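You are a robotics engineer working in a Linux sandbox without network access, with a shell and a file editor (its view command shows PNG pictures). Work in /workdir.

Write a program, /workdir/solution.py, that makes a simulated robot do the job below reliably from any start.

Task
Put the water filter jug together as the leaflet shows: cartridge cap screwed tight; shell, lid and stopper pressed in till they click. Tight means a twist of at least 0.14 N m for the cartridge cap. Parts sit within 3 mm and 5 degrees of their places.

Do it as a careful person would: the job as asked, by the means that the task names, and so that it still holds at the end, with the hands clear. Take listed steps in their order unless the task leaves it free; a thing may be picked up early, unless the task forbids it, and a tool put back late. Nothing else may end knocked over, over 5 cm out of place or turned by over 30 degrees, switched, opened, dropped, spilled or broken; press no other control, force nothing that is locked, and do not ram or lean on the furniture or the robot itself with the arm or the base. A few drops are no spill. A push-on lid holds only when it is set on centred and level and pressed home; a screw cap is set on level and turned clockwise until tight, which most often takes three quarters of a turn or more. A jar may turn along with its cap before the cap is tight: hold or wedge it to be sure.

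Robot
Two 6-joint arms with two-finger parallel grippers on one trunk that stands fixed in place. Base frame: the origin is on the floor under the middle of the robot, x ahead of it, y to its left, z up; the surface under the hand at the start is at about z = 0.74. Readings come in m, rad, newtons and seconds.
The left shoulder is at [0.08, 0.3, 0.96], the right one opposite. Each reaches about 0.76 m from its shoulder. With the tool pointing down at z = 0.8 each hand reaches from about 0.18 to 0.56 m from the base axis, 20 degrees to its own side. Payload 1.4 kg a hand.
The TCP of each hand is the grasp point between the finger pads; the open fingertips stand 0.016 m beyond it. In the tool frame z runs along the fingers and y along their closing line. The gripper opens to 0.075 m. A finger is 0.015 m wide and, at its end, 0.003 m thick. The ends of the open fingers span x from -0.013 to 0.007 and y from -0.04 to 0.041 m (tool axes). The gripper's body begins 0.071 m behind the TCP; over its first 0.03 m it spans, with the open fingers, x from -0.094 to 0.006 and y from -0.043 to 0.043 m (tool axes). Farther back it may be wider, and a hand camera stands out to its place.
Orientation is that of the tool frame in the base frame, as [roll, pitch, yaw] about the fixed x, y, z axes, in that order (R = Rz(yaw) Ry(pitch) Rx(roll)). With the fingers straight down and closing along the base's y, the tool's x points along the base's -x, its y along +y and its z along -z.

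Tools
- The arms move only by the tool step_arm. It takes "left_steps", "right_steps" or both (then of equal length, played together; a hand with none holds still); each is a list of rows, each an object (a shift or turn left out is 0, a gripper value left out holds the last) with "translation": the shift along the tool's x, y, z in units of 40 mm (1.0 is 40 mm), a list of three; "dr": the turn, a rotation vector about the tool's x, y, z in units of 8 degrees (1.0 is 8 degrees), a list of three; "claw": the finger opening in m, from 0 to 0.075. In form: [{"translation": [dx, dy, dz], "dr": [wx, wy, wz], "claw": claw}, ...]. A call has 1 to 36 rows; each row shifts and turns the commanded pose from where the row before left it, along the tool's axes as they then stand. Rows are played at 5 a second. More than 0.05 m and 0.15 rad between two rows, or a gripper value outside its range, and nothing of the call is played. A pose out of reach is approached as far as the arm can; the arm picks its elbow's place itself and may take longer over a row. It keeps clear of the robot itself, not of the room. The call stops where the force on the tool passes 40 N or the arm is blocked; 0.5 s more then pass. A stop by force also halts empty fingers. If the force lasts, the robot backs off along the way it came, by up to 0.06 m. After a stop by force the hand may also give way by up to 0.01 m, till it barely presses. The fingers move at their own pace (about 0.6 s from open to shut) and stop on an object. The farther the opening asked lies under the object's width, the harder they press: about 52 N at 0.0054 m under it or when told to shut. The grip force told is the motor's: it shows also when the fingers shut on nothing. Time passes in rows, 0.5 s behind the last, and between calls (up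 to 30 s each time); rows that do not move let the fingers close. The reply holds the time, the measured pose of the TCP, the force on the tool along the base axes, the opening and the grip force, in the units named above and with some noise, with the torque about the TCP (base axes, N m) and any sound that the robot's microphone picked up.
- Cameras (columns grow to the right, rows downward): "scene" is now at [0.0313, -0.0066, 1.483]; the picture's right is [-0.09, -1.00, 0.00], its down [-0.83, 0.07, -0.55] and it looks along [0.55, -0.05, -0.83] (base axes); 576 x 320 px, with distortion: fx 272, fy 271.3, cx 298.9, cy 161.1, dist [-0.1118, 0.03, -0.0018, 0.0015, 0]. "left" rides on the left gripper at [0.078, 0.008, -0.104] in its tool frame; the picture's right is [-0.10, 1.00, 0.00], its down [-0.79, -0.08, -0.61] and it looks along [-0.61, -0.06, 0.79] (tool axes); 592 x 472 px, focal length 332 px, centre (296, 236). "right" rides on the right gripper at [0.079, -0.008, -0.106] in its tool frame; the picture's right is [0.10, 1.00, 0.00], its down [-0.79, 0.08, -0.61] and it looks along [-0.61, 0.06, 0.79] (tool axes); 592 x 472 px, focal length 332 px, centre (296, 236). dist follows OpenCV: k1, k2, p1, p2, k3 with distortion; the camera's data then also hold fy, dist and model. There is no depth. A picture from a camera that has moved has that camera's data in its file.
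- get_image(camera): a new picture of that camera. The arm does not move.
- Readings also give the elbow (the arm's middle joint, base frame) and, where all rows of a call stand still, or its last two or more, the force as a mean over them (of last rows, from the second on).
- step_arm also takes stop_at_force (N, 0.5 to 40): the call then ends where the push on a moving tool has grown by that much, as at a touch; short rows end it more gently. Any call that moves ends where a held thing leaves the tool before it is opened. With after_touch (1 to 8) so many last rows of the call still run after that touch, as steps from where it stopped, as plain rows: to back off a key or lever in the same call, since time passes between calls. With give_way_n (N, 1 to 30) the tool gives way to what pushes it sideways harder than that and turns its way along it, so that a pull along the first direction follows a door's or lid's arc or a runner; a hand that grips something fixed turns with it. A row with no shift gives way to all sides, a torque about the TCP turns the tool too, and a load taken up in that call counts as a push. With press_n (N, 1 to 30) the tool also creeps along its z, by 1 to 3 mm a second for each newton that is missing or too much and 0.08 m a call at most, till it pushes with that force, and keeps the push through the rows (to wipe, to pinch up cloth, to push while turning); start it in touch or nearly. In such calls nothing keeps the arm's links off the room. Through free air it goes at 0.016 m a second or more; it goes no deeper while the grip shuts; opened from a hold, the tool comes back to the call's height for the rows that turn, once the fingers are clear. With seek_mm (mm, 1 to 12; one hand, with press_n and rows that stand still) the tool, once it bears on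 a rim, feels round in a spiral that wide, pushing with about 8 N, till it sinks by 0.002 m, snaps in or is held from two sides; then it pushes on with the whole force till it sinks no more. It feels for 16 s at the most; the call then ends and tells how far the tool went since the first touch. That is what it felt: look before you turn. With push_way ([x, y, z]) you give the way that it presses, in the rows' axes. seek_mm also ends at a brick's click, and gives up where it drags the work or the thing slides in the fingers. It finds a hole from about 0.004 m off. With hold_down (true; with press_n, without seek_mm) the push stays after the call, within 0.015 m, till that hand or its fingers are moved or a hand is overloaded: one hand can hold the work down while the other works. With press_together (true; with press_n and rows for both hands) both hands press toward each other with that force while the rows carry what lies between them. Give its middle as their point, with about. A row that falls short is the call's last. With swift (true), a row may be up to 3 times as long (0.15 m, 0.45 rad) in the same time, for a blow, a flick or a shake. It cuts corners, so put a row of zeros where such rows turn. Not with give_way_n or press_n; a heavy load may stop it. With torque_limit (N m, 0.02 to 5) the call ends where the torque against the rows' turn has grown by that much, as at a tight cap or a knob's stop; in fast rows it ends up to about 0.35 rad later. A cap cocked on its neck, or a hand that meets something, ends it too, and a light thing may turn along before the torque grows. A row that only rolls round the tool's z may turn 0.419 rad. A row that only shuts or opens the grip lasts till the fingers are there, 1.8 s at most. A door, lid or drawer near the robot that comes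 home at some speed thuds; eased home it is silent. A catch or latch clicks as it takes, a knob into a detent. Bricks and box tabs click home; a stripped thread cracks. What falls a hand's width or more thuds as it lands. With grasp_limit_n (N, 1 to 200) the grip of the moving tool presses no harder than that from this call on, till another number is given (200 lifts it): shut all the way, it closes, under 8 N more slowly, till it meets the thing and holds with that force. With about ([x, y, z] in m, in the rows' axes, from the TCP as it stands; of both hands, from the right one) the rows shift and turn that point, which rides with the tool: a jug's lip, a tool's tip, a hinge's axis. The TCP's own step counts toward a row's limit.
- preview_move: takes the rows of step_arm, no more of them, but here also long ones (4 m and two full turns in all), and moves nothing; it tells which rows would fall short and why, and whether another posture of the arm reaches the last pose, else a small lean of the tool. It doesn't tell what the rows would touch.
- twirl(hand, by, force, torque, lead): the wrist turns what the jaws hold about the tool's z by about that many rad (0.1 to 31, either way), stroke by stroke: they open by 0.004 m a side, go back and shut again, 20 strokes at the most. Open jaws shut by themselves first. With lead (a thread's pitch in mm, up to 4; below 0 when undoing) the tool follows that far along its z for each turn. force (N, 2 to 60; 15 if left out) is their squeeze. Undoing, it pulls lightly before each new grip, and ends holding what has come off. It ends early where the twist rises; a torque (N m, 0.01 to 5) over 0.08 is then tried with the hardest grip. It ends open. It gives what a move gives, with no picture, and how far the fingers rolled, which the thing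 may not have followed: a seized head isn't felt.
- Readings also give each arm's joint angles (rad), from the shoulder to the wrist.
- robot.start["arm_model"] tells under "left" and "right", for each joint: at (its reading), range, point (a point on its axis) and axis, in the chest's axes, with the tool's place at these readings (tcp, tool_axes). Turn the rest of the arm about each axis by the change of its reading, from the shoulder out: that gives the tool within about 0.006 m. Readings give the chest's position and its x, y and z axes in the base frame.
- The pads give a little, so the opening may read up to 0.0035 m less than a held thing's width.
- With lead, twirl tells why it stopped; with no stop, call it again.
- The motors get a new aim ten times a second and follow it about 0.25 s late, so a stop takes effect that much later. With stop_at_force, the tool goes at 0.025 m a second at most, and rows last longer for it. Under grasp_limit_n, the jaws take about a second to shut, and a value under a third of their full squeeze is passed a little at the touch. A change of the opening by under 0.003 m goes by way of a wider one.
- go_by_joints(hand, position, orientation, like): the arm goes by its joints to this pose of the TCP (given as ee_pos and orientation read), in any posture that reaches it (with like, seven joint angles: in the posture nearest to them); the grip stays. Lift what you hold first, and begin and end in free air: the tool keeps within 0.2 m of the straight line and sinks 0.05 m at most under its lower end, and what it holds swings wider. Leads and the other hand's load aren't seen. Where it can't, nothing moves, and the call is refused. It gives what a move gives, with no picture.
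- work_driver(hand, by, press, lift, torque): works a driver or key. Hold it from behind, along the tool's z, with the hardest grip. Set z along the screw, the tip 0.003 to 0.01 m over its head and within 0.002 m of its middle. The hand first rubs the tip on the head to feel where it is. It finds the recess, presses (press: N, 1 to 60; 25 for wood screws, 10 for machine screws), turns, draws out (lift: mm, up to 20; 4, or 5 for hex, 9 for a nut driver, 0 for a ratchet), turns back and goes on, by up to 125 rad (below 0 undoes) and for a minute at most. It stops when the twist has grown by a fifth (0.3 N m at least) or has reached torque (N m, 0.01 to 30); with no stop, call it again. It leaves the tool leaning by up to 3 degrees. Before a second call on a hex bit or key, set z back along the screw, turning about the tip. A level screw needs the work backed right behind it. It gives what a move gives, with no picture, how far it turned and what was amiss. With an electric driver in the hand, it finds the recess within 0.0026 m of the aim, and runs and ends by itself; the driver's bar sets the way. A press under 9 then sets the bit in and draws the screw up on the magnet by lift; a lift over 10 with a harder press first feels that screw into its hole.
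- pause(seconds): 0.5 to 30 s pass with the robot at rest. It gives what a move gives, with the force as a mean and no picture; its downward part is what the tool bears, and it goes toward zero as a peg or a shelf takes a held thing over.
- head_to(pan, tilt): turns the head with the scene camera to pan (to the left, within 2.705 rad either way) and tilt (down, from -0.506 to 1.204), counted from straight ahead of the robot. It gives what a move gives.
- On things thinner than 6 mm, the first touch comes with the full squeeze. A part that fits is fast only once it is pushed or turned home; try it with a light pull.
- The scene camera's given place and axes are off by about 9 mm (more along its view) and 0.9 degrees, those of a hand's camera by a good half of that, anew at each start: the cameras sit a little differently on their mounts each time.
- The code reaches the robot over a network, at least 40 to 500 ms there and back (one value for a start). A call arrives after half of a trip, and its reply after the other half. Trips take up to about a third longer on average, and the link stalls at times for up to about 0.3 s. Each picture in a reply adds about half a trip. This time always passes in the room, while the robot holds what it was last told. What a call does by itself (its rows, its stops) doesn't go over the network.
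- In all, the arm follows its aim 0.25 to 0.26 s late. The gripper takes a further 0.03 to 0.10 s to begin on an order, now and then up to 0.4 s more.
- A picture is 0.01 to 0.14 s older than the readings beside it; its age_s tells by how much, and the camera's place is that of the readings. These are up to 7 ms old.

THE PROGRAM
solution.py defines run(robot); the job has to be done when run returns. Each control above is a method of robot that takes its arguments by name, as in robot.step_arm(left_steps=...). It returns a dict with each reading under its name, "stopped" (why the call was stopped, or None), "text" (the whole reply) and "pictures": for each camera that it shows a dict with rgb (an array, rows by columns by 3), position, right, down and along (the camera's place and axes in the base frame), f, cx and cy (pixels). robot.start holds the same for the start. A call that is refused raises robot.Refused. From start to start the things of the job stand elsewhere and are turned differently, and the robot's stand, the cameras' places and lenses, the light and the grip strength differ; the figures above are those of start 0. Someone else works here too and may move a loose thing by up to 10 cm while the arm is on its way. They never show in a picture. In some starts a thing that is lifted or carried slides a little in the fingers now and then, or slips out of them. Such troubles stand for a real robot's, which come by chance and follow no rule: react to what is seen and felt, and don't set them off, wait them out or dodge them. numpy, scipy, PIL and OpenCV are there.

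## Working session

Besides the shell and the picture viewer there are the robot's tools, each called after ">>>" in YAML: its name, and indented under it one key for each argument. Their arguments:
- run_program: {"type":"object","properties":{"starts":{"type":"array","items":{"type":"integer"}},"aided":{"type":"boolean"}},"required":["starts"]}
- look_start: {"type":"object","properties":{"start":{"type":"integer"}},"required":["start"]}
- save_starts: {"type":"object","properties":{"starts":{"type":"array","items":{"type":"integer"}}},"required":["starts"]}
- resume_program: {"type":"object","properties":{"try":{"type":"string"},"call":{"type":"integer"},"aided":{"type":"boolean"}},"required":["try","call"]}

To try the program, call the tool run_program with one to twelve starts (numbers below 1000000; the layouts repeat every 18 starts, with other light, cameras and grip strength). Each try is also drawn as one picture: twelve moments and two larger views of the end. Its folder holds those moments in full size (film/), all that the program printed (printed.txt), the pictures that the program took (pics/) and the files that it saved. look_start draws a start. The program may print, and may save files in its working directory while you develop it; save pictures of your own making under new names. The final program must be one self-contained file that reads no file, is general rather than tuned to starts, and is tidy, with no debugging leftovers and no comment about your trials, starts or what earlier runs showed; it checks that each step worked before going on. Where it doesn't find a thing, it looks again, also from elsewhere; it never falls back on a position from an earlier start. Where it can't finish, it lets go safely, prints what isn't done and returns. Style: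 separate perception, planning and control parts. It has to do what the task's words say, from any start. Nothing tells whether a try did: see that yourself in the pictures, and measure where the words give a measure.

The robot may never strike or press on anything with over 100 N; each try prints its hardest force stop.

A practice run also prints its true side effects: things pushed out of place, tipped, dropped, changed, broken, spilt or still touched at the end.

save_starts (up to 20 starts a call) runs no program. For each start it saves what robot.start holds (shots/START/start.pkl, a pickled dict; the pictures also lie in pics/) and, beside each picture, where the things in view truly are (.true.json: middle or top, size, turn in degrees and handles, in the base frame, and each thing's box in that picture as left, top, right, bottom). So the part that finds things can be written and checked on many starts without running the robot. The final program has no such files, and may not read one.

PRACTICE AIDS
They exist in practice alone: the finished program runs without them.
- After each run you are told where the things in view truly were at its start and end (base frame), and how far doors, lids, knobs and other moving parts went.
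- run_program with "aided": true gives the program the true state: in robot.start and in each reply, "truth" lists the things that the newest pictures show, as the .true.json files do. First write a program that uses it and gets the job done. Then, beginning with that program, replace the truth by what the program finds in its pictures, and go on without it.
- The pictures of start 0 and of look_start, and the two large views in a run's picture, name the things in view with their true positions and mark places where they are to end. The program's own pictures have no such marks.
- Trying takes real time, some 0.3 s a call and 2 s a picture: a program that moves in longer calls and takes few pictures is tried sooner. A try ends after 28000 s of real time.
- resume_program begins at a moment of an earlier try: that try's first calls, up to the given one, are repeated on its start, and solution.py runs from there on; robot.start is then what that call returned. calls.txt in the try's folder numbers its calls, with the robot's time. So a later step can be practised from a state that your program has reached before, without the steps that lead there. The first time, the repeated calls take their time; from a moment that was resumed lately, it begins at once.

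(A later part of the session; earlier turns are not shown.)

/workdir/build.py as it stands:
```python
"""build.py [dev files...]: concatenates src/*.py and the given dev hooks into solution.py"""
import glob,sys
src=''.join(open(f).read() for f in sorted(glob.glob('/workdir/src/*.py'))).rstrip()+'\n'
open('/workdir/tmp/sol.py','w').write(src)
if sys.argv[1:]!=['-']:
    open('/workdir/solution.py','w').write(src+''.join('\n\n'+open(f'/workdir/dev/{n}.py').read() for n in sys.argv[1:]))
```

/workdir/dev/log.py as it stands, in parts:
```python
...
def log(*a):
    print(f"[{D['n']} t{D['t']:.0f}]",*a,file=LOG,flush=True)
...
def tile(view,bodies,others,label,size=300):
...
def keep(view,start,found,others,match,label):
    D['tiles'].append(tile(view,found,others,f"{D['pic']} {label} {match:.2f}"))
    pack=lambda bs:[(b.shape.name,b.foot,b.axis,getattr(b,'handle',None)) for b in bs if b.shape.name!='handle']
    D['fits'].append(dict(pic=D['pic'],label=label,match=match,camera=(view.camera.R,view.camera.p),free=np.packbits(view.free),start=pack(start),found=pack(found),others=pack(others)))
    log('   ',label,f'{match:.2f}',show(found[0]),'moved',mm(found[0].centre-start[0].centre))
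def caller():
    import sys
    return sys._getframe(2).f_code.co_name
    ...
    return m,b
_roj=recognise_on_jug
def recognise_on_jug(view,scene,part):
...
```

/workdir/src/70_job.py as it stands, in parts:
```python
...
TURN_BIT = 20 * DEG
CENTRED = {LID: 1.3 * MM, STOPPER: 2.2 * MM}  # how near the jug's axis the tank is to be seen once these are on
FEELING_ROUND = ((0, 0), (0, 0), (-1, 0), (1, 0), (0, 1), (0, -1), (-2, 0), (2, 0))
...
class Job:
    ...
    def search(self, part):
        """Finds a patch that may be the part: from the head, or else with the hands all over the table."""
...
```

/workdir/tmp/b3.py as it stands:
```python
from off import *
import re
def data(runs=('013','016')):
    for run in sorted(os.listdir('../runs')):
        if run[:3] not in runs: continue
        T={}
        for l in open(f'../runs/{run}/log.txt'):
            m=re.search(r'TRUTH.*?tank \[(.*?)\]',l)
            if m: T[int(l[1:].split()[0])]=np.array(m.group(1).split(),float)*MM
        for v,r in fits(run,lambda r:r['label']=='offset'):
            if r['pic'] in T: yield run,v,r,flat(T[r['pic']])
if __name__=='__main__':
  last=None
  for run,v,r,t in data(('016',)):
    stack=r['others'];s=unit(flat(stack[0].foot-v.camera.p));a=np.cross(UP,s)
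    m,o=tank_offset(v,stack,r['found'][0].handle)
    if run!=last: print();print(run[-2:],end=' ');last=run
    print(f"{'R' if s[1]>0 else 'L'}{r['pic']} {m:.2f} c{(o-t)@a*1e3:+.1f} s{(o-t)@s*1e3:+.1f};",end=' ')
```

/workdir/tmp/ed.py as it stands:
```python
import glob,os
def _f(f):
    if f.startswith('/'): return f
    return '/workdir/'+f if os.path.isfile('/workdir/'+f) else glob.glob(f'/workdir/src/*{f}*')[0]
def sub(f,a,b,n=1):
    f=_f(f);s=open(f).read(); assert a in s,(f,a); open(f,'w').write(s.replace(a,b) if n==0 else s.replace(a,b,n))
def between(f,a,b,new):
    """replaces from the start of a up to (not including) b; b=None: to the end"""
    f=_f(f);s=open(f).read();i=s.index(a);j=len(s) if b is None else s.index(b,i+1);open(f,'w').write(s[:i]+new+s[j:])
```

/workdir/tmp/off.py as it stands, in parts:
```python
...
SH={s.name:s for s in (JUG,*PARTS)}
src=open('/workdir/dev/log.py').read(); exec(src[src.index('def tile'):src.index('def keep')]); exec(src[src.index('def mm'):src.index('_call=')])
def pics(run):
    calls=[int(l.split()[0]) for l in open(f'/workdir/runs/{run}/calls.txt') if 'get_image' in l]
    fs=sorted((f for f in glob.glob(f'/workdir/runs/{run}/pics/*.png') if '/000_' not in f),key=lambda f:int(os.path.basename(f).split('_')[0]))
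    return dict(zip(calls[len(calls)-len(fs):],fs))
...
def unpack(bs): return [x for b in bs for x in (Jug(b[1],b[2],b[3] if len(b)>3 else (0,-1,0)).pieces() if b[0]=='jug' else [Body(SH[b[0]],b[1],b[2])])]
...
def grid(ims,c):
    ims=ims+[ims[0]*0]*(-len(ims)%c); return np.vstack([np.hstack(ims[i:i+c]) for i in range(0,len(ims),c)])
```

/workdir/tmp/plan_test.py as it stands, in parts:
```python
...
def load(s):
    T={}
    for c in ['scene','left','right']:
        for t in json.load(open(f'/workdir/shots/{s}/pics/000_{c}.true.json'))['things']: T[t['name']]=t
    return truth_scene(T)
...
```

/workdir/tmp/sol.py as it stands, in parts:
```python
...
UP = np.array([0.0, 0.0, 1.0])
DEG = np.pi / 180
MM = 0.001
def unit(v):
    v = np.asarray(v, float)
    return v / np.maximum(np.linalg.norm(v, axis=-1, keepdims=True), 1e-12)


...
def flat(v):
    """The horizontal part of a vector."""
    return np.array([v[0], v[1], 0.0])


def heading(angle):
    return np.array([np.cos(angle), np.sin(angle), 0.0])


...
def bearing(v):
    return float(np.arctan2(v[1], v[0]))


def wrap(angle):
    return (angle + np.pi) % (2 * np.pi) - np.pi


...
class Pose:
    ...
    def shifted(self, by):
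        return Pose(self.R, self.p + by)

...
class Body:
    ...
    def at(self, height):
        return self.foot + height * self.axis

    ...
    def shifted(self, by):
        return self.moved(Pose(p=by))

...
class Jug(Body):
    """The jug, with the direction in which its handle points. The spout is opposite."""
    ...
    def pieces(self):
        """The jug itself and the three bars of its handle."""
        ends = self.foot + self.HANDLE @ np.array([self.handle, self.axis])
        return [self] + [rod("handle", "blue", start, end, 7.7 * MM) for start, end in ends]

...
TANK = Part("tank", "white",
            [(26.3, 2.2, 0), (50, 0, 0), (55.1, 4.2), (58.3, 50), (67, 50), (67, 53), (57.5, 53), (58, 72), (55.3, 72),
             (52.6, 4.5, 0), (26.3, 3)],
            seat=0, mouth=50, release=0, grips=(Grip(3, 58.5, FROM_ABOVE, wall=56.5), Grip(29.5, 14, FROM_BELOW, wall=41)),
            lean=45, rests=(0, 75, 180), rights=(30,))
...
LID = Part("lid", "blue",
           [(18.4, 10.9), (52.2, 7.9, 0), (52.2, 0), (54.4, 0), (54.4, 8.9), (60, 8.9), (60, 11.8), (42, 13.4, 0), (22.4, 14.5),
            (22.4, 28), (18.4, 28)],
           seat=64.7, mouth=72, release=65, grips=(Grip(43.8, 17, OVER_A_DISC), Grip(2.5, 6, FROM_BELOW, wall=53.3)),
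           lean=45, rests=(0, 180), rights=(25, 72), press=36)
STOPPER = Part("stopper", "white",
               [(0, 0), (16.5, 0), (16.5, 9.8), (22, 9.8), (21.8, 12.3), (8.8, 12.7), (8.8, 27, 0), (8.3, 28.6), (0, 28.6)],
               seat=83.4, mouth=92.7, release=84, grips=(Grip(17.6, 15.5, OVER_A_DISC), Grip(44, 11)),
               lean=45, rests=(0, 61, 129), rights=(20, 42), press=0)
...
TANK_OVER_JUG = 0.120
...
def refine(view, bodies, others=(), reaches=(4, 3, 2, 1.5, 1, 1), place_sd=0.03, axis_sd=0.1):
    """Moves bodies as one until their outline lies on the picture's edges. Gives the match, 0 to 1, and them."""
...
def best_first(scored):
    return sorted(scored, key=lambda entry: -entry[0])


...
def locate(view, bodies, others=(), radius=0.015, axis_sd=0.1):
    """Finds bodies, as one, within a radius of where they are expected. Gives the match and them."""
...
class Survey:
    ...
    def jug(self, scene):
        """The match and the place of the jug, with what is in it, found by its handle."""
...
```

```bash
cd /workdir && for s in 61 71; do echo == $s; grep -A1 -E "OFFSET|centre_tank" runs/018_start$s/log.txt | grep -E "OFFSET|centre_tank|TRUTH" | sed -E 's/\| cartr.*//' | tr -s ' ' | cut -c1-120; done; python rep.py 018 | cut -c1-200
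```

```text
== 61
[622 t881] centre_tank 0.0013
[624 t885] OFFSET 0.56 [-2.1 -1.9 0. ] sight [ 0.2 -0.9 -0.3]
[624 t885] TRUTH jug [493.3 91.5] -93.0 | tank [-3.3 1.5 0. ] y-112 t0 
[627 t897] OFFSET 0.48 [-0.7 3.2 0. ] sight [ 0.8 0.5 -0.3]
[627 t897] TRUTH jug [493.3 91.5] -93.0 | tank [-3.3 1.5 0. ] y-112 t0 
[648 t931] OFFSET 0.54 [-0.3 -1.8 0. ] sight [ 0.2 -0.9 -0.3]
[648 t931] TRUTH jug [493.3 92.5] -93.0 | tank [-1.3 -0.5 0. ] y-112 t0 
[651 t943] OFFSET 0.47 [0. 1.7 0. ] sight [ 0.8 0.5 -0.3]
[651 t943] TRUTH jug [493.3 92.5] -93.0 | tank [-1.3 -0.5 0. ] y-112 t0 
[679 t981] OFFSET 0.56 [ 1.7 -2.3 0. ] sight [ 0.2 -0.9 -0.3]
[679 t981] TRUTH jug [493.3 92.5] -93.0 | tank [ 0.7 -1.5 0. ] y-112 t0 
[682 t993] OFFSET 0.48 [2.4 1.4 0. ] sight [ 0.8 0.5 -0.3]
[682 t993] TRUTH jug [493.3 92.5] -93.0 | tank [ 0.7 -1.5 0. ] y-112 t0 
[723 t1045] centre_tank 0.0022
[726 t1056] OFFSET 0.50 [2.7 0.7 0. ] sight [ 0.7 0.7 -0.3]
[726 t1056] TRUTH jug [493.3 92.5] -93.0 | tank [ 1.7 -1.5 0. ] y-112 t0 
[729 t1068] OFFSET 0.56 [ 2.4 -2.4 0. ] sight [ 0.4 -0.9 -0.3]
[729 t1068] TRUTH jug [493.3 92.5] -93.0 | tank [ 1.7 -1.5 0. ] y-112 t0 
== 71
[709 t1179] centre_tank 0.0013
[712 t1192] OFFSET 0.51 [-2.1 2.3 0. ] sight [ 0.8 0.5 -0.3]
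[712 t1192] TRUTH jug [446.2 51.4] -107.0 | tank [-3.2 0.6 0. ] y162 t0 
[715 t1204] OFFSET 0.54 [-2.9 0.5 0. ] sight [ 0.3 -0.9 -0.3]
[715 t1204] TRUTH jug [446.2 51.4] -107.0 | tank [-3.2 0.6 0. ] y162 t0 
[743 t1251] OFFSET 0.52 [0.8 0.3 0. ] sight [ 0.8 0.5 -0.3]
[743 t1251] TRUTH jug [446.2 51.4] -107.0 | tank [-0.2 -1.4 0. ] y162 t0 
[746 t1263] OFFSET 0.55 [-0. -2. 0.] sight [ 0.3 -0.9 -0.3]
[746 t1263] TRUTH jug [446.2 51.4] -107.0 | tank [-0.2 -1.4 0. ] y162 t0 
[788 t1332] centre_tank 0.0022
[791 t1344] OFFSET 0.49 [ 2.1 -0.9 0. ] sight [ 0.9 0.2 -0.3]
[791 t1344] TRUTH jug [446.2 51.4] -107.0 | tank [-0.2 -2.4 0. ] y162 t0 
[793 t1350] OFFSET 0.50 [ 0.3 -0.5 0. ] sight [ 0.3 0.9 -0.3]
[793 t1350] TRUTH jug [446.2 51.4] -107.0 | tank [-0.2 -2.4 0. ] y162 t0 
21 jug [2, 2, -1] tank [-0.4, -0.5] cap 540 | snap; 142:insert : the arm was stopped (stopped in row 12 (right hand): the held; snap; snap
27 jug [2, 4, -5] tank [0.9, -0.4] cap 539 | snap; 146:fetch : neither hand can get there; snap; centre[2.9, -0.4]; centre[-0.1, 0.6]; snap
61 jug [1, 3, -3] tank [1.7, -1.5] cap 540 | snap; snap; centre[-3.3, 1.5]; centre[-1.3, -0.5]; snap
68 jug [6, -3, 2] tank [-1.1, -0.5] cap 540 | snap; snap; centre[2.9, -0.5]; centre[-2.1, -0.5]; snap
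71 jug [4, 12, -17] tank [-0.2, -2.4] cap 541 | 26:take : the tank is not where it was; 191:enter : the tank does not go in; snap; snap; centre[-3.2, 0.6]; snap
74 jug [4, -2, -1] tank [0.6, -1.5] cap 539 | snap; 489:insert : the arm was stopped (stopped in row 10 (left hand): the held ; snap; centre[2.1, -0.5]; snap
77 jug [5, -3, 1] tank [-0.6, 0.5] cap 541 | snap; snap; centre[2.4, 0.5]; snap
78 jug [1, 5, -7] tank [0.0, -1.3] cap 540 | 80:take : the cartridge shell is not where it was; snap; snap; centre[-3.0, 0.7]; snap
```

```bash
cd /workdir/tmp && python - <<'E'
from ed import *
sub('70_','{LID: 1.3 * MM, STOPPER: 2.2 * MM}','{LID: 1.2 * MM, STOPPER: 1.9 * MM}')
sub('dev/log.py','''_roj=recognise_on_jug''','''_lj=locate_jug
def locate_jug(view,jug,others,*a,**k):
    D['depth']+=1
    try: m,t=_lj(view,jug,others,*a,**k)
    finally: D['depth']-=1
    keep(view,jug.pieces(),Jug(t.at(-TANK_OVER_JUG),t.axis,jug.handle).pieces(),others,m,caller());return m,t
_roj=recognise_on_jug''')
E
cd .. && python build.py truthscene log && cat tmp/mock.py | head -80; cat dev/truthscene.py
```

```text
"""mock.py N...: runs solution.py on a kinematic mock with perfect vision; catches Python errors and planning dead ends"""
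import sys,os,json,pickle,glob,time,numpy as np
from scipy.spatial.transform import Rotation
def play(n,verbose):
    os.makedirs(f'/tmp/mock{n}',exist_ok=True);os.chdir(f'/tmp/mock{n}')
    src=open('/workdir/solution.py').read()
    cut=src.index('# ---- development logging') if '# ---- development logging' in src else len(src)
    G={'__name__':'sol'};exec(compile(src[:cut],'/workdir/solution.py','exec'),G)
    Pose,rot=G['Pose'],G['rot']
    G['locate']=lambda view,bodies,*a,**k:(0.8,list(bodies))
    G['refine']=lambda view,bodies,*a,**k:(0.8,list(bodies))
    G['recognise']=lambda view,scene,guess,*a,**k:(0.8,guess)
    G['recognise_on_jug']=lambda view,scene,part:(0.8,scene.seated(part))
    G['calibrate_mount']=lambda shots,stated:(0.9,stated)
    G['Survey'].update=lambda *a:None;G['Survey'].jug=lambda s,scene:(.6,scene.jug)
    G['seat_of']=lambda v,t,part,o:(.8,part.seat,0);offs=[1e-4,1e-4,.003,.003]*2
    G['tank_offset']=lambda *a:(.8,np.array([offs.pop() if offs else 1e-4,0,0]))
    if os.path.exists('/workdir/tmp/mock_extra.py'): exec(open('/workdir/tmp/mock_extra.py').read(),G)
    exec(open('/workdir/dev/truthscene.py').read(),G)
    start=pickle.load(open(f'/workdir/shots/{n}/start.pkl','rb'))
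    T={t['name']:t for f in glob.glob(f'/workdir/shots/{n}/pics/*.true.json') for t in json.load(open(f))['things']}
    start['truth']=list(T.values())
    exec(compile('\n'*src[:cut].count('\n')+src[cut:],'/workdir/solution.py','exec'),G)
    G['Job'].find_board=lambda self:G['truth_scene'](T)
    if 'keep' in G: G['keep']=lambda *a:None
    class R:
        class Refused(Exception): pass
        def __init__(s):
            s.start=start;s.t=0;s.w={h:.075 for h in G['SIDES']};s.tw=0
            s.c={h:Pose(Rotation.from_euler('xyz',start[h+'_orientation']).as_matrix(),start[h+'_ee_pos']) for h in s.w}
            s.m={h:s.c[h].inverse()@G['camera_of'](start['pictures'][h]) for h in s.w}
        def reply(s):
            r={'stopped':None,'text':'heard: snap','time':s.t,'pictures':{}}
            for h,c in s.c.items(): r.update({h+'_ee_pos':c.p.tolist(),h+'_orientation':Rotation.from_matrix(c.R).as_euler('xyz').tolist(),h+'_grip_width':s.w[h],h+'_ft_force':[0,0,0],h+'_wrist_torque':[0,0,.4*(s.tw>54)]})
            return r
        def step_arm(s,left_steps=None,right_steps=None,**k):
            for h,rows in (('left',left_steps),('right',right_steps)):
                if rows is None: continue
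                json.dumps(rows);assert 1<=len(rows)<=36
                for r in rows:
                    t,d=np.array(r['translation'])*.04,np.array(r['dr'])*np.pi*8/180
                    assert np.linalg.norm(t)<.05 and np.linalg.norm(d)<.15
                    s.c[h]=s.c[h]@Pose(rot(d),t);s.t+=.2
                    if 'claw' in r:
                        f=sys._getframe();w=0
                        while f:
                            if f.f_code.co_name in('take','clasp'): w=f.f_locals['held'].grip.width-.001;break
                            f=f.f_back
                        s.w[h]=max(r['claw'],w)
            s.tw+=sys._getframe(5).f_code.co_name=='twist' or sys._getframe(4).f_code.co_name=='twist';s.t+=.8;return s.reply()
        def pause(s,seconds): s.t+=seconds;return s.reply()
        def head_to(s,**k): return s.reply()
        def get_image(s,camera):
            p=dict(start['pictures'][camera])
            if camera in s.c:
                c=s.c[camera]@s.m[camera];p.update(position=c.p,right=c.R[:,0],down=c.R[:,1],along=c.R[:,2])
            return {'stopped':None,'text':'','pictures':{camera:p},'truth':start['truth']}
    r=R();t0=time.time();print(n,end=': ');G['run'](r)
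    if 'LOG' in G:
        L=open('log.txt').read()
        if 'Traceback' in L and ('Trouble:' not in L or verbose): print(L[L.index('Traceback'):][-900:])
    else: print(f'sim {r.t:.0f} cpu {time.time()-t0:.0f}')
for n in sys.argv[1:]: play(int(n),len(sys.argv)==2)
NAMES={TANK:'filter tank',SHELL:'cartridge shell',BLOCK:'carbon block',SCREEN:'filter screen',CAP:'cartridge cap',LID:'tank lid',STOPPER:'filler stopper',JUG:'filter jug'}
def truth_body(scene,part,t):
    c=np.array(t['centre']);tilt=t['tilt']*DEG
    if tilt>60*DEG: d=heading(t['yaw']*DEG+np.pi/2)
    else: d=unit([scene.beside_board(c+e)-scene.beside_board(c-e) for e in 1e-4*np.eye(3)])
    ax=np.sin(tilt)*d+np.cos(tilt)*UP
    return Body(part,c-ax*part.height/2,ax)
def truth_scene(T):
    j=T['filter jug']['centre']
    scene=Scene(Pose(p=(j[0],j[1]+.025,BOARD_Z)),np.array([.03,0,1.48]))
    for part in PARTS: scene.loose[part]=truth_body(scene,part,T[NAMES[part]])
    return scene
```

```bash
cd /workdir && export OMP_NUM_THREADS=1; (python tmp/mock.py 0 > tmp/m1.txt 2>&1 & python tmp/mock.py 17 > tmp/m2.txt 2>&1; wait); cat tmp/m1.txt tmp/m2.txt
```

```text
0: calls 561 sim 884 wall 10 cpu 10
17: calls 593 sim 933 wall 20 cpu 20
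```

>>> run_program:
  starts: [71,79,80,81,83,86,87,89,91,92,94,95]
  aided: true

```text
start 71: the program ran to its end; ended at 1191 s after 661 calls; force stops 0; side effects: none; picture: runs/019_start71/film.png
truly, at the start (base frame, m): filter tank middle [0.472, 0.195, 0.792], turned -90.0 degrees; carbon block middle [0.619, -0.163, 0.761], turned 93.0 degrees; filter screen middle [0.311, -0.067, 0.75], turned -59.0 degrees; cartridge shell middle [0.34, -0.212, 0.793], turned -4.0 degrees; cartridge cap middle [0.492, -0.262, 0.769], turned 36.0 degrees; tank lid middle [0.46, 0.399, 0.764], turned 27.0 degrees; filler stopper middle [0.581, 0.35, 0.754], turned 3.0 degrees; filter jug middle [0.442, 0.015, 0.841], turned -90.0 degrees; filter board middle [0.442, 0.04, 0.748], turned -90.0 degrees; pitted date middle [0.589, 0.822, 0.759], turned -3.0 degrees; red napkin middle [0.703, 0.512, 0.775], its own corners [[0.661, 0.501, 0.753], [0.752, 0.447, 0.746], [0.83, 0.513, 0.763], [0.657, 0.618, 0.745]], 40% lying open; pitted date middle [0.589, 0.87, 0.759], turned 6.0 degrees
truly, at the end (base frame, m): filter tank middle [0.445, 0.035, 0.912], turned -85.0 degrees; cartridge shell middle [0.445, 0.035, 0.88], turned 1.0 degrees; tank lid middle [0.445, 0.035, 0.954], turned -38.0 degrees; filler stopper middle [0.445, 0.035, 0.973], turned -36.0 degrees
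calls 661 sim 1191 wall 3063 cpu 91

start 79: the program ran to its end; ended at 1159 s after 765 calls; force stops 0; side effects: none; picture: runs/019_start79/film.png
truly, at the start (base frame, m): filter tank middle [0.564, 0.258, 0.792], turned -104.0 degrees; carbon block middle [0.422, -0.07, 0.787], turned -116.0 degrees; filter screen middle [0.611, -0.22, 0.762], turned -106.0 degrees; cartridge shell middle [0.678, -0.105, 0.77], turned 85.0 degrees; cartridge cap middle [0.507, -0.269, 0.761], turned 10.0 degrees; tank lid middle [0.458, 0.443, 0.765], turned -172.0 degrees; filler stopper middle [0.432, 0.297, 0.77], turned -128.0 degrees; filter jug middle [0.492, 0.065, 0.841], turned -90.0 degrees; filter board middle [0.492, 0.09, 0.748], turned -90.0 degrees; filter leaflet middle [0.821, 0.143, 0.873], turned -103.0 degrees
truly, at the end (base frame, m): filter tank middle [0.492, 0.089, 0.912], turned -142.0 degrees; cartridge shell middle [0.492, 0.089, 0.88], turned 121.0 degrees; tank lid middle [0.492, 0.089, 0.954], turned 126.0 degrees; filler stopper middle [0.492, 0.089, 0.973], turned -158.0 degrees
calls 765 sim 1159 wall 3109 cpu 125

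start 80: the program ran to its end; ended at 1465 s after 770 calls; force stops 0; side effects: none; picture: runs/019_start80/film.png
truly, at the start (base frame, m): filter tank middle [0.642, 0.142, 0.785], turned -3.0 degrees; carbon block middle [0.33, 0.087, 0.761], turned -91.0 degrees; filter screen middle [0.354, -0.195, 0.75], turned 138.0 degrees; cartridge shell middle [0.35, -0.039, 0.777], turned -169.0 degrees; cartridge cap middle [0.578, -0.317, 0.769], turned 78.0 degrees; tank lid middle [0.424, 0.212, 0.77], turned 176.0 degrees; filler stopper middle [0.508, 0.347, 0.754], turned 50.0 degrees; filter jug middle [0.492, -0.035, 0.841], turned -90.0 degrees; filter board middle [0.492, -0.01, 0.748], turned -90.0 degrees; red napkin middle [0.753, 0.462, 0.775], its own corners [[0.711, 0.451, 0.753], [0.802, 0.397, 0.746], [0.88, 0.463, 0.763], [0.707, 0.568, 0.745]], 40% lying open
truly, at the end (base frame, m): filter tank middle [0.496, -0.008, 0.912], turned -22.0 degrees; cartridge shell middle [0.496, -0.008, 0.88], turned 157.0 degrees; tank lid middle [0.496, -0.008, 0.954], turned 155.0 degrees; filler stopper middle [0.496, -0.008, 0.973], turned 60.0 degrees
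calls 770 sim 1465 wall 3899 cpu 130

start 81: the program ran to its end; ended at 837 s after 571 calls; force stops 0; side effects: none; picture: runs/019_start81/film.png
truly, at the start (base frame, m): filter tank middle [0.472, 0.245, 0.792], turned -90.0 degrees; carbon block middle [0.285, -0.006, 0.761], turned 88.0 degrees; filter screen middle [0.461, -0.276, 0.75], turned -151.0 degrees; cartridge shell middle [0.594, -0.125, 0.777], turned -166.0 degrees; cartridge cap middle [0.35, -0.171, 0.769], turned -7.0 degrees; tank lid middle [0.388, 0.43, 0.768], turned -92.0 degrees; filler stopper middle [0.303, 0.141, 0.754], turned -178.0 degrees; filter jug middle [0.442, 0.065, 0.841], turned -90.0 degrees; filter board middle [0.442, 0.09, 0.748], turned -90.0 degrees; filter leaflet middle [0.786, 0.2, 0.873], turned -70.0 degrees; red napkin middle [0.703, 0.562, 0.775], its own corners [[0.661, 0.551, 0.753], [0.752, 0.497, 0.746], [0.83, 0.563, 0.763], [0.657, 0.668, 0.745]], 40% lying open
truly, at the end (base frame, m): filter tank middle [0.444, 0.09, 0.912], turned -99.0 degrees; cartridge shell middle [0.444, 0.09, 0.88], turned -71.0 degrees; tank lid middle [0.444, 0.09, 0.954], turned -166.0 degrees; filler stopper middle [0.444, 0.09, 0.973], turned -148.0 degrees
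calls 571 sim 837 wall 2418 cpu 92

start 83: the program ran to its end; ended at 995 s after 692 calls; force stops 0; side effects: none; picture: runs/019_start83/film.png
truly, at the start (base frame, m): filter tank middle [0.561, 0.188, 0.776], turned 91.0 degrees; carbon block middle [0.392, -0.401, 0.761], turned -3.0 degrees; filter screen middle [0.425, -0.245, 0.766], turned -166.0 degrees; cartridge shell middle [0.548, -0.196, 0.777], turned -62.0 degrees; cartridge cap middle [0.259, -0.089, 0.762], turned 96.0 degrees; tank lid middle [0.306, 0.312, 0.766], turned 103.0 degrees; filler stopper middle [0.487, 0.3, 0.77], turned 73.0 degrees; filter jug middle [0.392, -0.035, 0.841], turned -90.0 degrees; filter board middle [0.392, -0.01, 0.748], turned -90.0 degrees; red napkin middle [0.653, 0.462, 0.775], its own corners [[0.611, 0.451, 0.753], [0.702, 0.397, 0.746], [0.78, 0.463, 0.763], [0.607, 0.568, 0.745]], 40% lying open; blue tea towel middle [0.707, 0.494, 0.759], its own corners [[0.594, 0.541, 0.747], [0.7, 0.498, 0.745], [0.86, 0.429, 0.746], [0.702, 0.374, 0.745]], 23% lying open; linen basket middle [0.727, 0.473, 0.772], turned 0.0 degrees; green dish cloth middle [0.789, 0.477, 0.772], its own corners [[0.716, 0.391, 0.755], [0.86, 0.402, 0.745], [0.81, 0.47, 0.803], [0.697, 0.542, 0.805]], 32% lying open
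truly, at the end (base frame, m): filter tank middle [0.391, -0.016, 0.912], turned 46.0 degrees; cartridge shell middle [0.391, -0.016, 0.88], turned -49.0 degrees; tank lid middle [0.391, -0.016, 0.954], turned -35.0 degrees; filler stopper middle [0.391, -0.016, 0.973], turned 32.0 degrees
calls 692 sim 995 wall 2846 cpu 89

start 86: the program ran to its end; ended at 1381 s after 695 calls; force stops 0; side effects: none; picture: runs/019_start86/film.png
truly, at the start (base frame, m): filter tank middle [0.476, 0.259, 0.787], turned 86.0 degrees; carbon block middle [0.414, -0.266, 0.771], turned -148.0 degrees; filter screen middle [0.214, -0.12, 0.758], turned -99.0 degrees; cartridge shell middle [0.531, -0.092, 0.77], turned 89.0 degrees; cartridge cap middle [0.463, -0.182, 0.765], turned -164.0 degrees; tank lid middle [0.235, 0.405, 0.764], turned -171.0 degrees; filler stopper middle [0.342, 0.294, 0.77], turned 176.0 degrees; filter jug middle [0.342, 0.065, 0.841], turned -90.0 degrees; filter board middle [0.342, 0.09, 0.748], turned -90.0 degrees; filter leaflet middle [0.674, 0.203, 0.873], turned -91.0 degrees; red napkin middle [0.603, 0.562, 0.775], its own corners [[0.561, 0.551, 0.753], [0.652, 0.497, 0.746], [0.73, 0.563, 0.763], [0.557, 0.668, 0.745]], 40% lying open; blue tea towel middle [0.657, 0.594, 0.759], its own corners [[0.544, 0.641, 0.747], [0.65, 0.598, 0.745], [0.81, 0.529, 0.746], [0.652, 0.474, 0.745]], 23% lying open; linen basket middle [0.677, 0.573, 0.772], turned 0.0 degrees
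truly, at the end (base frame, m): filter tank middle [0.352, 0.096, 0.912], turned 42.0 degrees; cartridge shell middle [0.352, 0.096, 0.88], turned 127.0 degrees; tank lid middle [0.352, 0.096, 0.954], turned -122.0 degrees; filler stopper middle [0.352, 0.096, 0.973], turned -163.0 degrees
calls 695 sim 1381 wall 3529 cpu 102

start 87: the program ran to its end; ended at 879 s after 553 calls; force stops 0; side effects: none; picture: runs/019_start87/film.png
truly, at the start (base frame, m): filter tank middle [0.3, 0.201, 0.792], turned 82.0 degrees; carbon block middle [0.566, -0.241, 0.761], turned 90.0 degrees; filter screen middle [0.535, -0.091, 0.75], turned -167.0 degrees; cartridge shell middle [0.546, 0.017, 0.777], turned 101.0 degrees; cartridge cap middle [0.323, -0.287, 0.769], turned -112.0 degrees; tank lid middle [0.325, 0.379, 0.766], turned 43.0 degrees; filler stopper middle [0.546, 0.194, 0.754], turned 102.0 degrees; filter jug middle [0.392, 0.015, 0.841], turned -90.0 degrees; filter board middle [0.392, 0.04, 0.748], turned -90.0 degrees; red napkin middle [0.653, 0.512, 0.775], its own corners [[0.611, 0.501, 0.753], [0.702, 0.447, 0.746], [0.78, 0.513, 0.763], [0.607, 0.618, 0.745]], 40% lying open; filter leaflet middle [0.721, 0.056, 0.873], turned -94.0 degrees; blue tea towel middle [0.707, 0.544, 0.759], its own corners [[0.594, 0.591, 0.747], [0.7, 0.548, 0.745], [0.86, 0.479, 0.746], [0.702, 0.424, 0.745]], 23% lying open; linen basket middle [0.727, 0.523, 0.772], turned 0.0 degrees
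truly, at the end (base frame, m): filter tank middle [0.397, 0.036, 0.912], turned 110.0 degrees; cartridge shell middle [0.397, 0.036, 0.88], turned 114.0 degrees; tank lid middle [0.397, 0.036, 0.954], turned -64.0 degrees; filler stopper middle [0.397, 0.036, 0.973], turned 61.0 degrees
calls 553 sim 879 wall 2465 cpu 173

start 89: the program ran to its end; ended at 886 s after 650 calls; force stops 0; side effects: none; picture: runs/019_start89/film.png
truly, at the start (base frame, m): filter tank middle [0.472, 0.195, 0.792], turned -90.0 degrees; carbon block middle [0.619, -0.163, 0.761], turned 93.0 degrees; filter screen middle [0.311, -0.067, 0.75], turned -59.0 degrees; cartridge shell middle [0.34, -0.212, 0.793], turned -4.0 degrees; cartridge cap middle [0.492, -0.262, 0.769], turned 36.0 degrees; tank lid middle [0.46, 0.399, 0.764], turned 27.0 degrees; filler stopper middle [0.581, 0.35, 0.754], turned 3.0 degrees; filter jug middle [0.442, 0.015, 0.841], turned -90.0 degrees; filter board middle [0.442, 0.04, 0.748], turned -90.0 degrees; pitted date middle [0.589, 0.822, 0.759], turned -3.0 degrees; red napkin middle [0.703, 0.512, 0.775], its own corners [[0.661, 0.501, 0.753], [0.752, 0.447, 0.746], [0.83, 0.513, 0.763], [0.657, 0.618, 0.745]], 40% lying open; pitted date middle [0.589, 0.87, 0.759], turned 6.0 degrees
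truly, at the end (base frame, m): filter tank middle [0.437, 0.041, 0.912], turned -81.0 degrees; cartridge shell middle [0.437, 0.041, 0.88], turned 26.0 degrees; tank lid middle [0.437, 0.041, 0.954], turned -29.0 degrees; filler stopper middle [0.437, 0.041, 0.973], turned -36.0 degrees
calls 650 sim 886 wall 2555 cpu 72

start 91: the program ran to its end; ended at 968 s after 668 calls; force stops 0; side effects: none; picture: runs/019_start91/film.png
truly, at the start (base frame, m): filter tank middle [0.422, 0.295, 0.792], turned -90.0 degrees; carbon block middle [0.283, 0.127, 0.787], turned -161.0 degrees; filter screen middle [0.511, 0.039, 0.761], turned 57.0 degrees; cartridge shell middle [0.301, -0.102, 0.793], turned 171.0 degrees; cartridge cap middle [0.562, -0.043, 0.753], turned 13.0 degrees; tank lid middle [0.348, 0.402, 0.77], turned -90.0 degrees; filler stopper middle [0.553, 0.314, 0.754], turned -38.0 degrees; filter jug middle [0.392, 0.115, 0.841], turned -90.0 degrees; filter board middle [0.392, 0.14, 0.748], turned -90.0 degrees; filter leaflet middle [0.753, 0.147, 0.873], turned -91.0 degrees; red napkin middle [0.653, 0.612, 0.775], its own corners [[0.611, 0.601, 0.753], [0.702, 0.547, 0.746], [0.78, 0.613, 0.763], [0.607, 0.718, 0.745]], 40% lying open
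truly, at the end (base frame, m): filter tank middle [0.392, 0.138, 0.912], turned -117.0 degrees; tank lid middle [0.392, 0.138, 0.954], turned -170.0 degrees; filler stopper middle [0.392, 0.138, 0.973], turned -72.0 degrees
calls 668 sim 968 wall 2755 cpu 104

start 92: the program ran to its end; ended at 1288 s after 780 calls; force stops 0; side effects: none; picture: runs/019_start92/film.png
truly, at the start (base frame, m): filter tank middle [0.472, 0.295, 0.792], turned -90.0 degrees; carbon block middle [0.301, 0.077, 0.771], turned -87.0 degrees; filter screen middle [0.536, -0.062, 0.766], turned 33.0 degrees; cartridge shell middle [0.382, -0.253, 0.77], turned 11.0 degrees; cartridge cap middle [0.572, 0.113, 0.762], turned 47.0 degrees; tank lid middle [0.397, 0.476, 0.769], turned 69.0 degrees; filler stopper middle [0.537, 0.498, 0.754], turned 131.0 degrees; filter jug middle [0.442, 0.115, 0.841], turned -90.0 degrees; filter board middle [0.442, 0.14, 0.748], turned -90.0 degrees; filter leaflet middle [0.816, 0.155, 0.873], turned -93.0 degrees
truly, at the end (base frame, m): filter tank middle [0.442, 0.14, 0.912], turned -113.0 degrees; tank lid middle [0.442, 0.14, 0.954], turned -4.0 degrees; filler stopper middle [0.442, 0.14, 0.973], turned 71.0 degrees
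calls 780 sim 1288 wall 3227 cpu 111

start 94: the program ran to its end; ended at 940 s after 611 calls; force stops 0; side effects: none; picture: runs/019_start94/film.png
truly, at the start (base frame, m): filter tank middle [0.498, 0.259, 0.792], turned 81.0 degrees; carbon block middle [0.57, -0.167, 0.761], turned 90.0 degrees; filter screen middle [0.266, 0.011, 0.758], turned -142.0 degrees; cartridge shell middle [0.532, 0.012, 0.777], turned 125.0 degrees; cartridge cap middle [0.348, -0.084, 0.769], turned 8.0 degrees; tank lid middle [0.297, 0.364, 0.77], turned 58.0 degrees; filler stopper middle [0.442, 0.461, 0.754], turned 135.0 degrees; filter jug middle [0.392, 0.065, 0.841], turned -90.0 degrees; filter board middle [0.392, 0.09, 0.748], turned -90.0 degrees; red napkin middle [0.653, 0.562, 0.775], its own corners [[0.611, 0.551, 0.753], [0.702, 0.497, 0.746], [0.78, 0.563, 0.763], [0.607, 0.668, 0.745]], 40% lying open; filter leaflet middle [0.773, 0.149, 0.873], turned -107.0 degrees; blue tea towel middle [0.707, 0.594, 0.759], its own corners [[0.594, 0.641, 0.747], [0.7, 0.598, 0.745], [0.86, 0.529, 0.746], [0.702, 0.474, 0.745]], 23% lying open; linen basket middle [0.727, 0.573, 0.772], turned 0.0 degrees
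truly, at the end (base frame, m): filter tank middle [0.39, 0.09, 0.912], turned 56.0 degrees; cartridge shell middle [0.39, 0.09, 0.88], turned 158.0 degrees; tank lid middle [0.39, 0.09, 0.954], turned -52.0 degrees; filler stopper middle [0.39, 0.09, 0.973], turned 85.0 degrees
calls 611 sim 940 wall 2601 cpu 81

start 95: the program ran to its end; ended at 1217 s after 713 calls; force stops 0; side effects: none; picture: runs/019_start95/film.png
truly, at the start (base frame, m): filter tank middle [0.448, 0.192, 0.792], turned -84.0 degrees; carbon block middle [0.559, 0.057, 0.771], turned -125.0 degrees; filter screen middle [0.524, -0.087, 0.757], turned -176.0 degrees; cartridge shell middle [0.479, -0.373, 0.77], turned -173.0 degrees; cartridge cap middle [0.375, -0.27, 0.769], turned 6.0 degrees; tank lid middle [0.43, 0.365, 0.77], turned 64.0 degrees; filler stopper middle [0.254, 0.098, 0.754], turned 124.0 degrees; filter jug middle [0.392, 0.015, 0.841], turned -90.0 degrees; filter board middle [0.392, 0.04, 0.748], turned -90.0 degrees; red napkin middle [0.653, 0.512, 0.775], its own corners [[0.611, 0.501, 0.753], [0.702, 0.447, 0.746], [0.78, 0.513, 0.763], [0.607, 0.618, 0.745]], 40% lying open; filter leaflet middle [0.723, 0.042, 0.873], turned -96.0 degrees; linen basket middle [0.727, 0.523, 0.772], turned 0.0 degrees
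truly, at the end (base frame, m): filter tank middle [0.398, 0.046, 0.912], turned -101.0 degrees; cartridge shell middle [0.398, 0.046, 0.88], turned -47.0 degrees; tank lid middle [0.398, 0.046, 0.954], turned 14.0 degrees; filler stopper middle [0.398, 0.046, 0.973], turned 82.0 degrees
calls 713 sim 1217 wall 3303 cpu 82
```

```bash
cd /workdir; python rep.py 019 | cut -c1-330; cat rep.py
```

```text
71 jug [2, -2, -5] tank [0.9, -2.4] cap 541 | 111:take : the cartridge shell is not where it was; snap; snap; centre[-3.6, 1.6]; snap
79 jug [-1, 1, 0] tank [1.0, -1.5] cap 540 | 39:insert : the arm was stopped (stopped in row 9 (left hand): the held t; 77:enter : something holds the hand back; snap; snap; centre[-3.0, -0.5]; snap
80 jug [3, 4, 3] tank [1.3, -1.5] cap 541 | 50:enter : something holds the hand back; snap; 514:clasp : something holds the hand back; snap; centre[-0.7, -3.5]; centre[1.3, -1.5]; centre[2.3, -2.5]; centre[1.3, -1.5]; snap
81 jug [2, 1, -2] tank [0.1, -0.5] cap 540 | snap; snap; snap
83 jug [-1, -4, -7] tank [0.0, -1.3] cap 539 | 37:insert : the arm was stopped (stopped in row 7 (left hand): the held t; snap; snap; centre[-2.0, -2.3]; centre[-1.0, -1.3]; centre[0.0, -0.3]; snap
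86 jug [10, 6, -13] tank [-0.5, 0.1] cap 539 | snap; snap; centre[3.1, -1.8]; centre[-0.5, 0.1]; centre[-0.5, 0.1]; centre[-0.5, 0.1]; snap
87 jug [3, -4, -1] tank [1.6, 0.5] cap 541 | snap; 147:put_down : the arm was stopped (stopped in row 8 (right hand): the hel; snap; snap
89 jug [-4, 2, -3] tank [-1.3, -0.5] cap 540 | snap; snap; centre[-3.3, 1.5]; snap
91 jug [1, 0, 0] tank [-1.0, -1.5] cap 540 | snap; snap; centre[3.0, -0.5]; centre[1.0, 0.5]; snap
92 jug [0, 2, -3] tank [-0.3, -1.5] cap 540 | snap; snap; centre[-1.3, 1.5]; centre[-1.3, -1.5]; centre[-1.3, -1.5]; centre[-1.3, -2.5]; snap; centre[-1.3, -1.5]; centre[-0.3, -2.5]; pop; centre[-1.3, -1.5]; snap
94 jug [-1, 1, -2] tank [-0.9, -0.5] cap 540 | snap; snap; centre[3.1, -0.5]; snap
95 jug [5, 7, -10] tank [0.7, -0.1] cap 539 | snap; 368:enter : the cartridge cap does not go in; snap; centre[2.7, -1.1]; snap
"""rep.py RUN: one report per start from the dev log"""
import sys,re,glob
for d in sorted(glob.glob(f'/workdir/runs/{sys.argv[1]}*')):
    ev=[];first=last=None;d0=d1=None;j0=None;tank=[]
    for l in open(d+'/log.txt'):
        n=l[1:].split()[0] if l[0]=='[' else ''
        if 'TROUBLE' in l: ev.append(f"{n}:{l.split('TROUBLE in ')[1].strip()[:70]}")
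        elif 'TEXT' in l: ev.append(l.split('TEXT ')[1].replace('heard: ','').strip()[:30])
        elif 'Error' in l: ev.append(l.strip()[:100])
        elif '] clasp' in l and ' lid ' in l: ev.append(f'centre{tank}')
        elif 'TRUTH' in l:
            j=re.search(r'jug \[(.*?)\] (\S+)',l);j=[float(x) for x in j.group(1).split()+[j.group(2)]];j0=j0 or j
            y={k:int(v) for k,v in re.findall(r'(\w+) \[[^]]*\] y(-?\d+)',l)};p={k:[float(x) for x in v.split()] for k,v in re.findall(r'(\w+) \[([^]]*)\] y',l)}
            if 'tank' in p: tank=p['tank'][:2]
            if 'cap' in y and 'shell' in y and p['cap'][2]<38:
                d1=(y['cap']-y['shell'])%360;d0=d1 if d0 is None else d0
    print(d.split('start')[1],'jug',[round(a-b) for a,b in zip(j,j0)] if j0 else '','tank',tank,'cap',None if d0 is None else (d0-d1)%360+360,'|','; '.join(ev))
```

View /workdir/runs/019_start86/film.png

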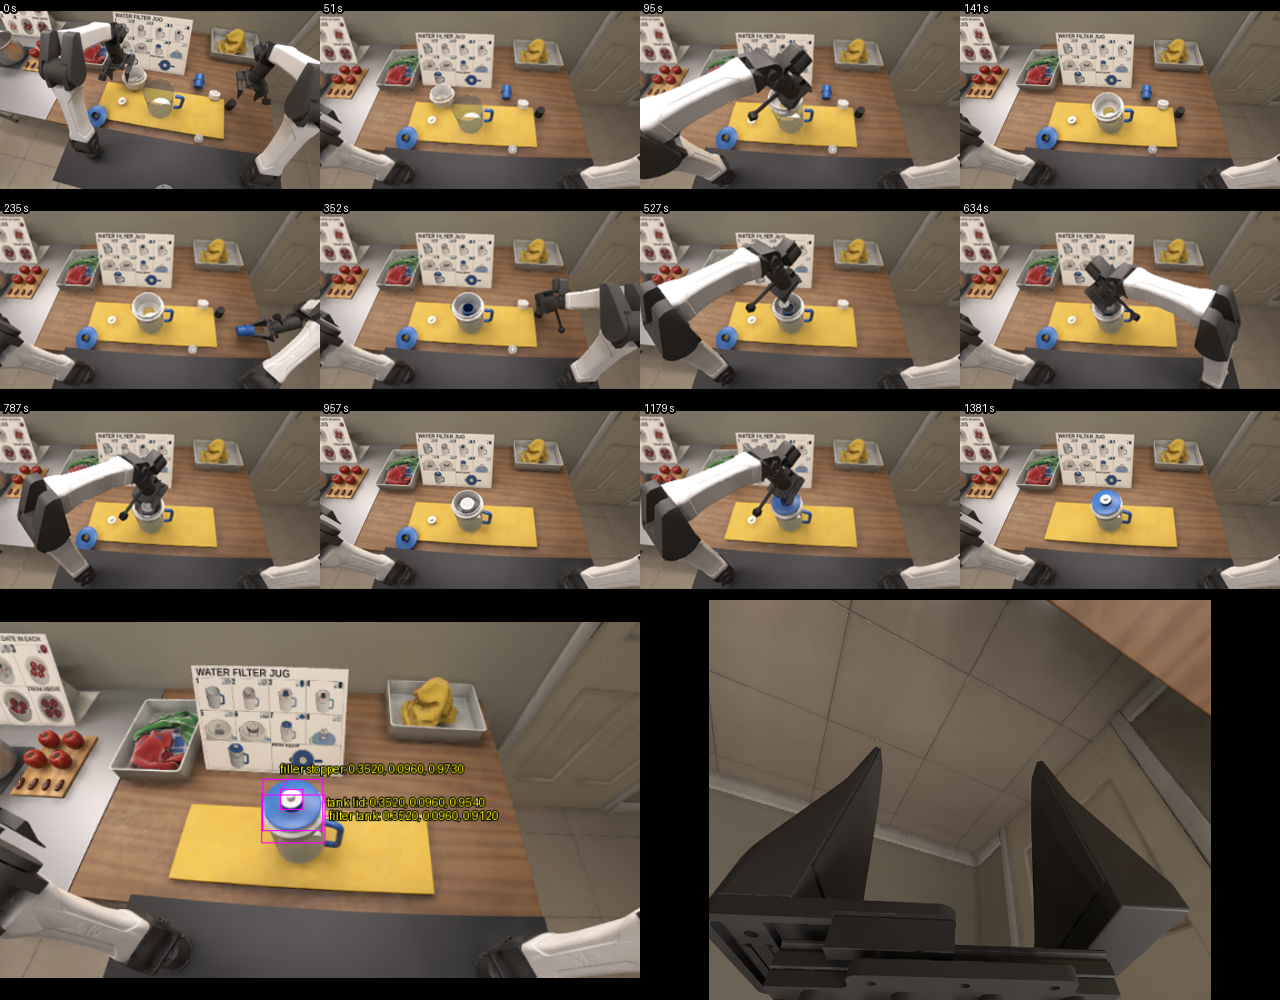

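```bash
cd /workdir/tmp && cat b13.py; cat > d3.py <<'E'
import glob,re,numpy as np,cv2,json
P=set()
for d in glob.glob('/workdir/runs/01[3689]*'):
    for l in open(d+'/log.txt'):
        m=re.search(r'TRUTH jug \[(.*?)\] (\S+) \| tank \[(.*?)\] y\S+ t(\d+)',l)
        if m:
            x,y,z=map(float,m.group(3).split());yaw=float(m.group(2))+90
            if abs(z)<.6 and int(m.group(4))==0:
                c,s=np.cos(np.radians(yaw)),np.sin(np.radians(yaw));P.add((round(c*x+s*y,2),round(-s*x+c*y,2),d))
P=np.array([p[:2] for p in P]);print(len(P))
im=np.full((600,600,3),255,np.uint8)
for r in (1,2,3,4,5): cv2.circle(im,(300,300),50*r,(200,200,200))
for x,y in P+np.random.normal(0,.05,P.shape): cv2.circle(im,(int(300+50*x),int(300-50*y)),2,(200,0,0),-1)
cv2.imwrite('v1.png',im)
for t in json.load(open('/workdir/shots/0/pics/000_scene.true.json'))['things']:
    if t['name'] in('filter jug','filter tank','filter board'): print(t)
E
python d3.py
```

```text
from b3 import *
last=None
for run,v,r,t in data((sys.argv[1],)):
    stack=r['others'];s=unit(flat(stack[0].foot-v.camera.p));a=np.cross(UP,s);o=stack[0].at(-TANK_OVER_JUG)-r['found'][0].foot
    if run!=last: print();print(run[9:],end=' ');last=run
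    print(f"{r['pic']} a{angle_between(s,r['found'][0].handle)/DEG:.0f} {r['match']:.2f} {(o-t)@a*1e3:+.1f};",end=' ')
455
{'name': 'filter tank', 'centre': [0.462, 0.239, 0.792], 'size': [0.134, 0.134, 0.072], 'yaw': 175.0, 'tilt': 0, 'foot_top_z': [0.756, 0.828], 'box': [180, 151, 225, 194]}
{'name': 'filter jug', 'centre': [0.442, 0.065, 0.841], 'size': [0.178, 0.129, 0.17], 'yaw': -90.0, 'tilt': 0, 'foot_top_z': [0.756, 0.926], 'box': [215, 129, 289, 198]}
{'name': 'filter board', 'centre': [0.442, 0.09, 0.748], 'size': [0.66, 0.22, 0.016], 'yaw': -90.0, 'tilt': 0, 'foot_top_z': [0.74, 0.756], 'box': [144, 144, 367, 225]}
```

View /workdir/tmp/v1.png

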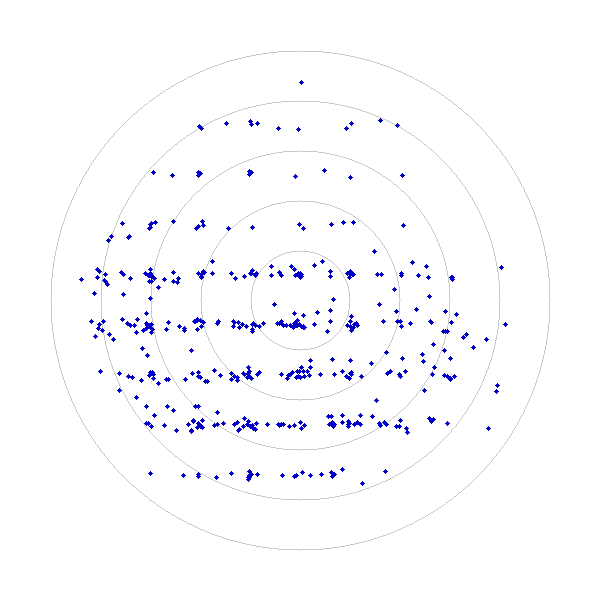

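```bash
cd /workdir/tmp && cat b3.py | head -30; cat > d4.py <<'E'
from b3 import *
rows=[]
for run,v,r,t in data(('018','019')):
    stack=r['others'];s=unit(flat(stack[0].foot-v.camera.p));a=np.cross(UP,s);o=stack[0].at(-TANK_OVER_JUG)-r['found'][0].foot
    h=r['found'][0].handle
    rows.append((wrap(bearing(s)-bearing(h))/DEG,(o-t)@a*1e3,r['match'],'left' in pics(run)[r['pic']],run[9:],r['pic']))
for left in (True,False):
  for lo in range(-180,180,15):
    e=[x[1] for x in rows if lo<=x[0]<lo+15 and x[3]==left]
    if e: print('L' if left else 'R',lo,len(e),f'{np.mean(e):+.2f} {np.std(e):.2f}',len({x[4] for x in rows if lo<=x[0]<lo+15 and x[3]==left}))
print([(x[4],x[5],round(x[0]),round(x[1],1)) for x in rows if abs(x[1])>1.8])
E
OMP_NUM_THREADS=1 python d4.py
```

```text
from off import *
import re
def data(runs=('013','016')):
    for run in sorted(os.listdir('../runs')):
        if run[:3] not in runs: continue
        T={}
        for l in open(f'../runs/{run}/log.txt'):
            m=re.search(r'TRUTH.*?tank \[(.*?)\]',l)
            if m: T[int(l[1:].split()[0])]=np.array(m.group(1).split(),float)*MM
        for v,r in fits(run,lambda r:r['label']=='offset'):
            if r['pic'] in T: yield run,v,r,flat(T[r['pic']])
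if __name__=='__main__':
  last=None
  for run,v,r,t in data(('016',)):
    stack=r['others'];s=unit(flat(stack[0].foot-v.camera.p));a=np.cross(UP,s)
    m,o=tank_offset(v,stack,r['found'][0].handle)
    if run!=last: print();print(run[-2:],end=' ');last=run
    print(f"{'R' if s[1]>0 else 'L'}{r['pic']} {m:.2f} c{(o-t)@a*1e3:+.1f} s{(o-t)@s*1e3:+.1f};",end=' ')
L -15 2 -0.12 0.83 2
L 0 17 +0.37 0.54 7
L 15 33 +0.40 0.61 13
L 30 2 +0.15 0.15 1
R -180 20 -0.09 0.48 8
R 105 7 +0.41 0.73 3
R 120 44 +0.34 0.83 15
R 135 24 +0.29 0.77 10
R 165 1 -0.13 0.00 1
[('92', 574, 122, np.float64(1.8))]
```

```bash
cd /workdir/tmp && cat > d5.py <<'E'
from b3 import *
def parts(view, stack, handle):
    _, stack = locate(view, stack, (), 0.035, 0.05)
    sight = unit(flat(stack[0].foot - view.camera.p))
    shifts = [MM * (farther * sight + higher * UP) for farther in (-8, 0, 8) for higher in (-3, 0, 3)]
    found, stack = best_first(refine(view, [b.shifted(shift) for b in stack], (), (6, 4, 3, 2, 1.5, 1, 1)) for shift in shifts)[0]
    tank = stack[0]
    jug = Jug(tank.at(-TANK_OVER_JUG), tank.axis, handle)
    starts = [jug] + [jug.shifted(3 * MM * heading(azimuth)) for azimuth in np.arange(8) * np.pi / 4]
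    match, (jug,) = best_first(refine(view, [start], stack, (3, 2, 1.5, 1, 1), (0.005, 0.005, 0.003), 0.03) for start in starts)[0]
    return stack,jug
if __name__=='__main__':
  out=[];ims=[]
  pk=lambda bs:[(b.shape.name,b.foot,b.axis,getattr(b,'handle',None)) for b in bs]
  for run,v,r,t in data((sys.argv[1],)):
    stack,jug=parts(v,r['others'],r['found'][0].handle)
    out.append((run,r['pic'],pk(stack),pk([jug]),t))
  pickle.dump(out,open(f'offs{sys.argv[1]}.pkl','wb'))
E
export OMP_NUM_THREADS=1; time (python d5.py 018 & python d5.py 019; wait)
cat > d6.py <<'E'
from b3 import *
O={(o[0],o[1]):o for k in ('018','019') for o in pickle.load(open(f'offs{k}.pkl','rb'))}
def cases():
    for run,v,r,t in data(('018','019')):
        o=O[run,r['pic']];yield run,r['pic'],v,unpack(o[2]),unpack(o[3])[0],t
if __name__=='__main__':
  ims=[];seen=set()
  for run,pic,v,stack,jug,t in cases():
    s=unit(flat(stack[0].foot-v.camera.p));a=np.cross(UP,s);e=(flat(stack[0].at(TANK.mouth)-jug.top)-t)@a*1e3
    if abs(e)>1.15 and run not in seen and len(ims)<6:
        seen.add(run);ims.append(tile(v,stack+jug.pieces(),[],f'{run[9:]} {pic} {e:.1f} {wrap(bearing(s)-bearing(jug.handle))/DEG:.0f} tilt {(jug.axis-stack[0].axis)@a/DEG:.1f}',520))
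  cv2.imwrite('v1.png',grid(ims,3))
E
python d6.py
```

```text
real	2m4.936s
user	3m10.992s
sys	0m0.243s
```

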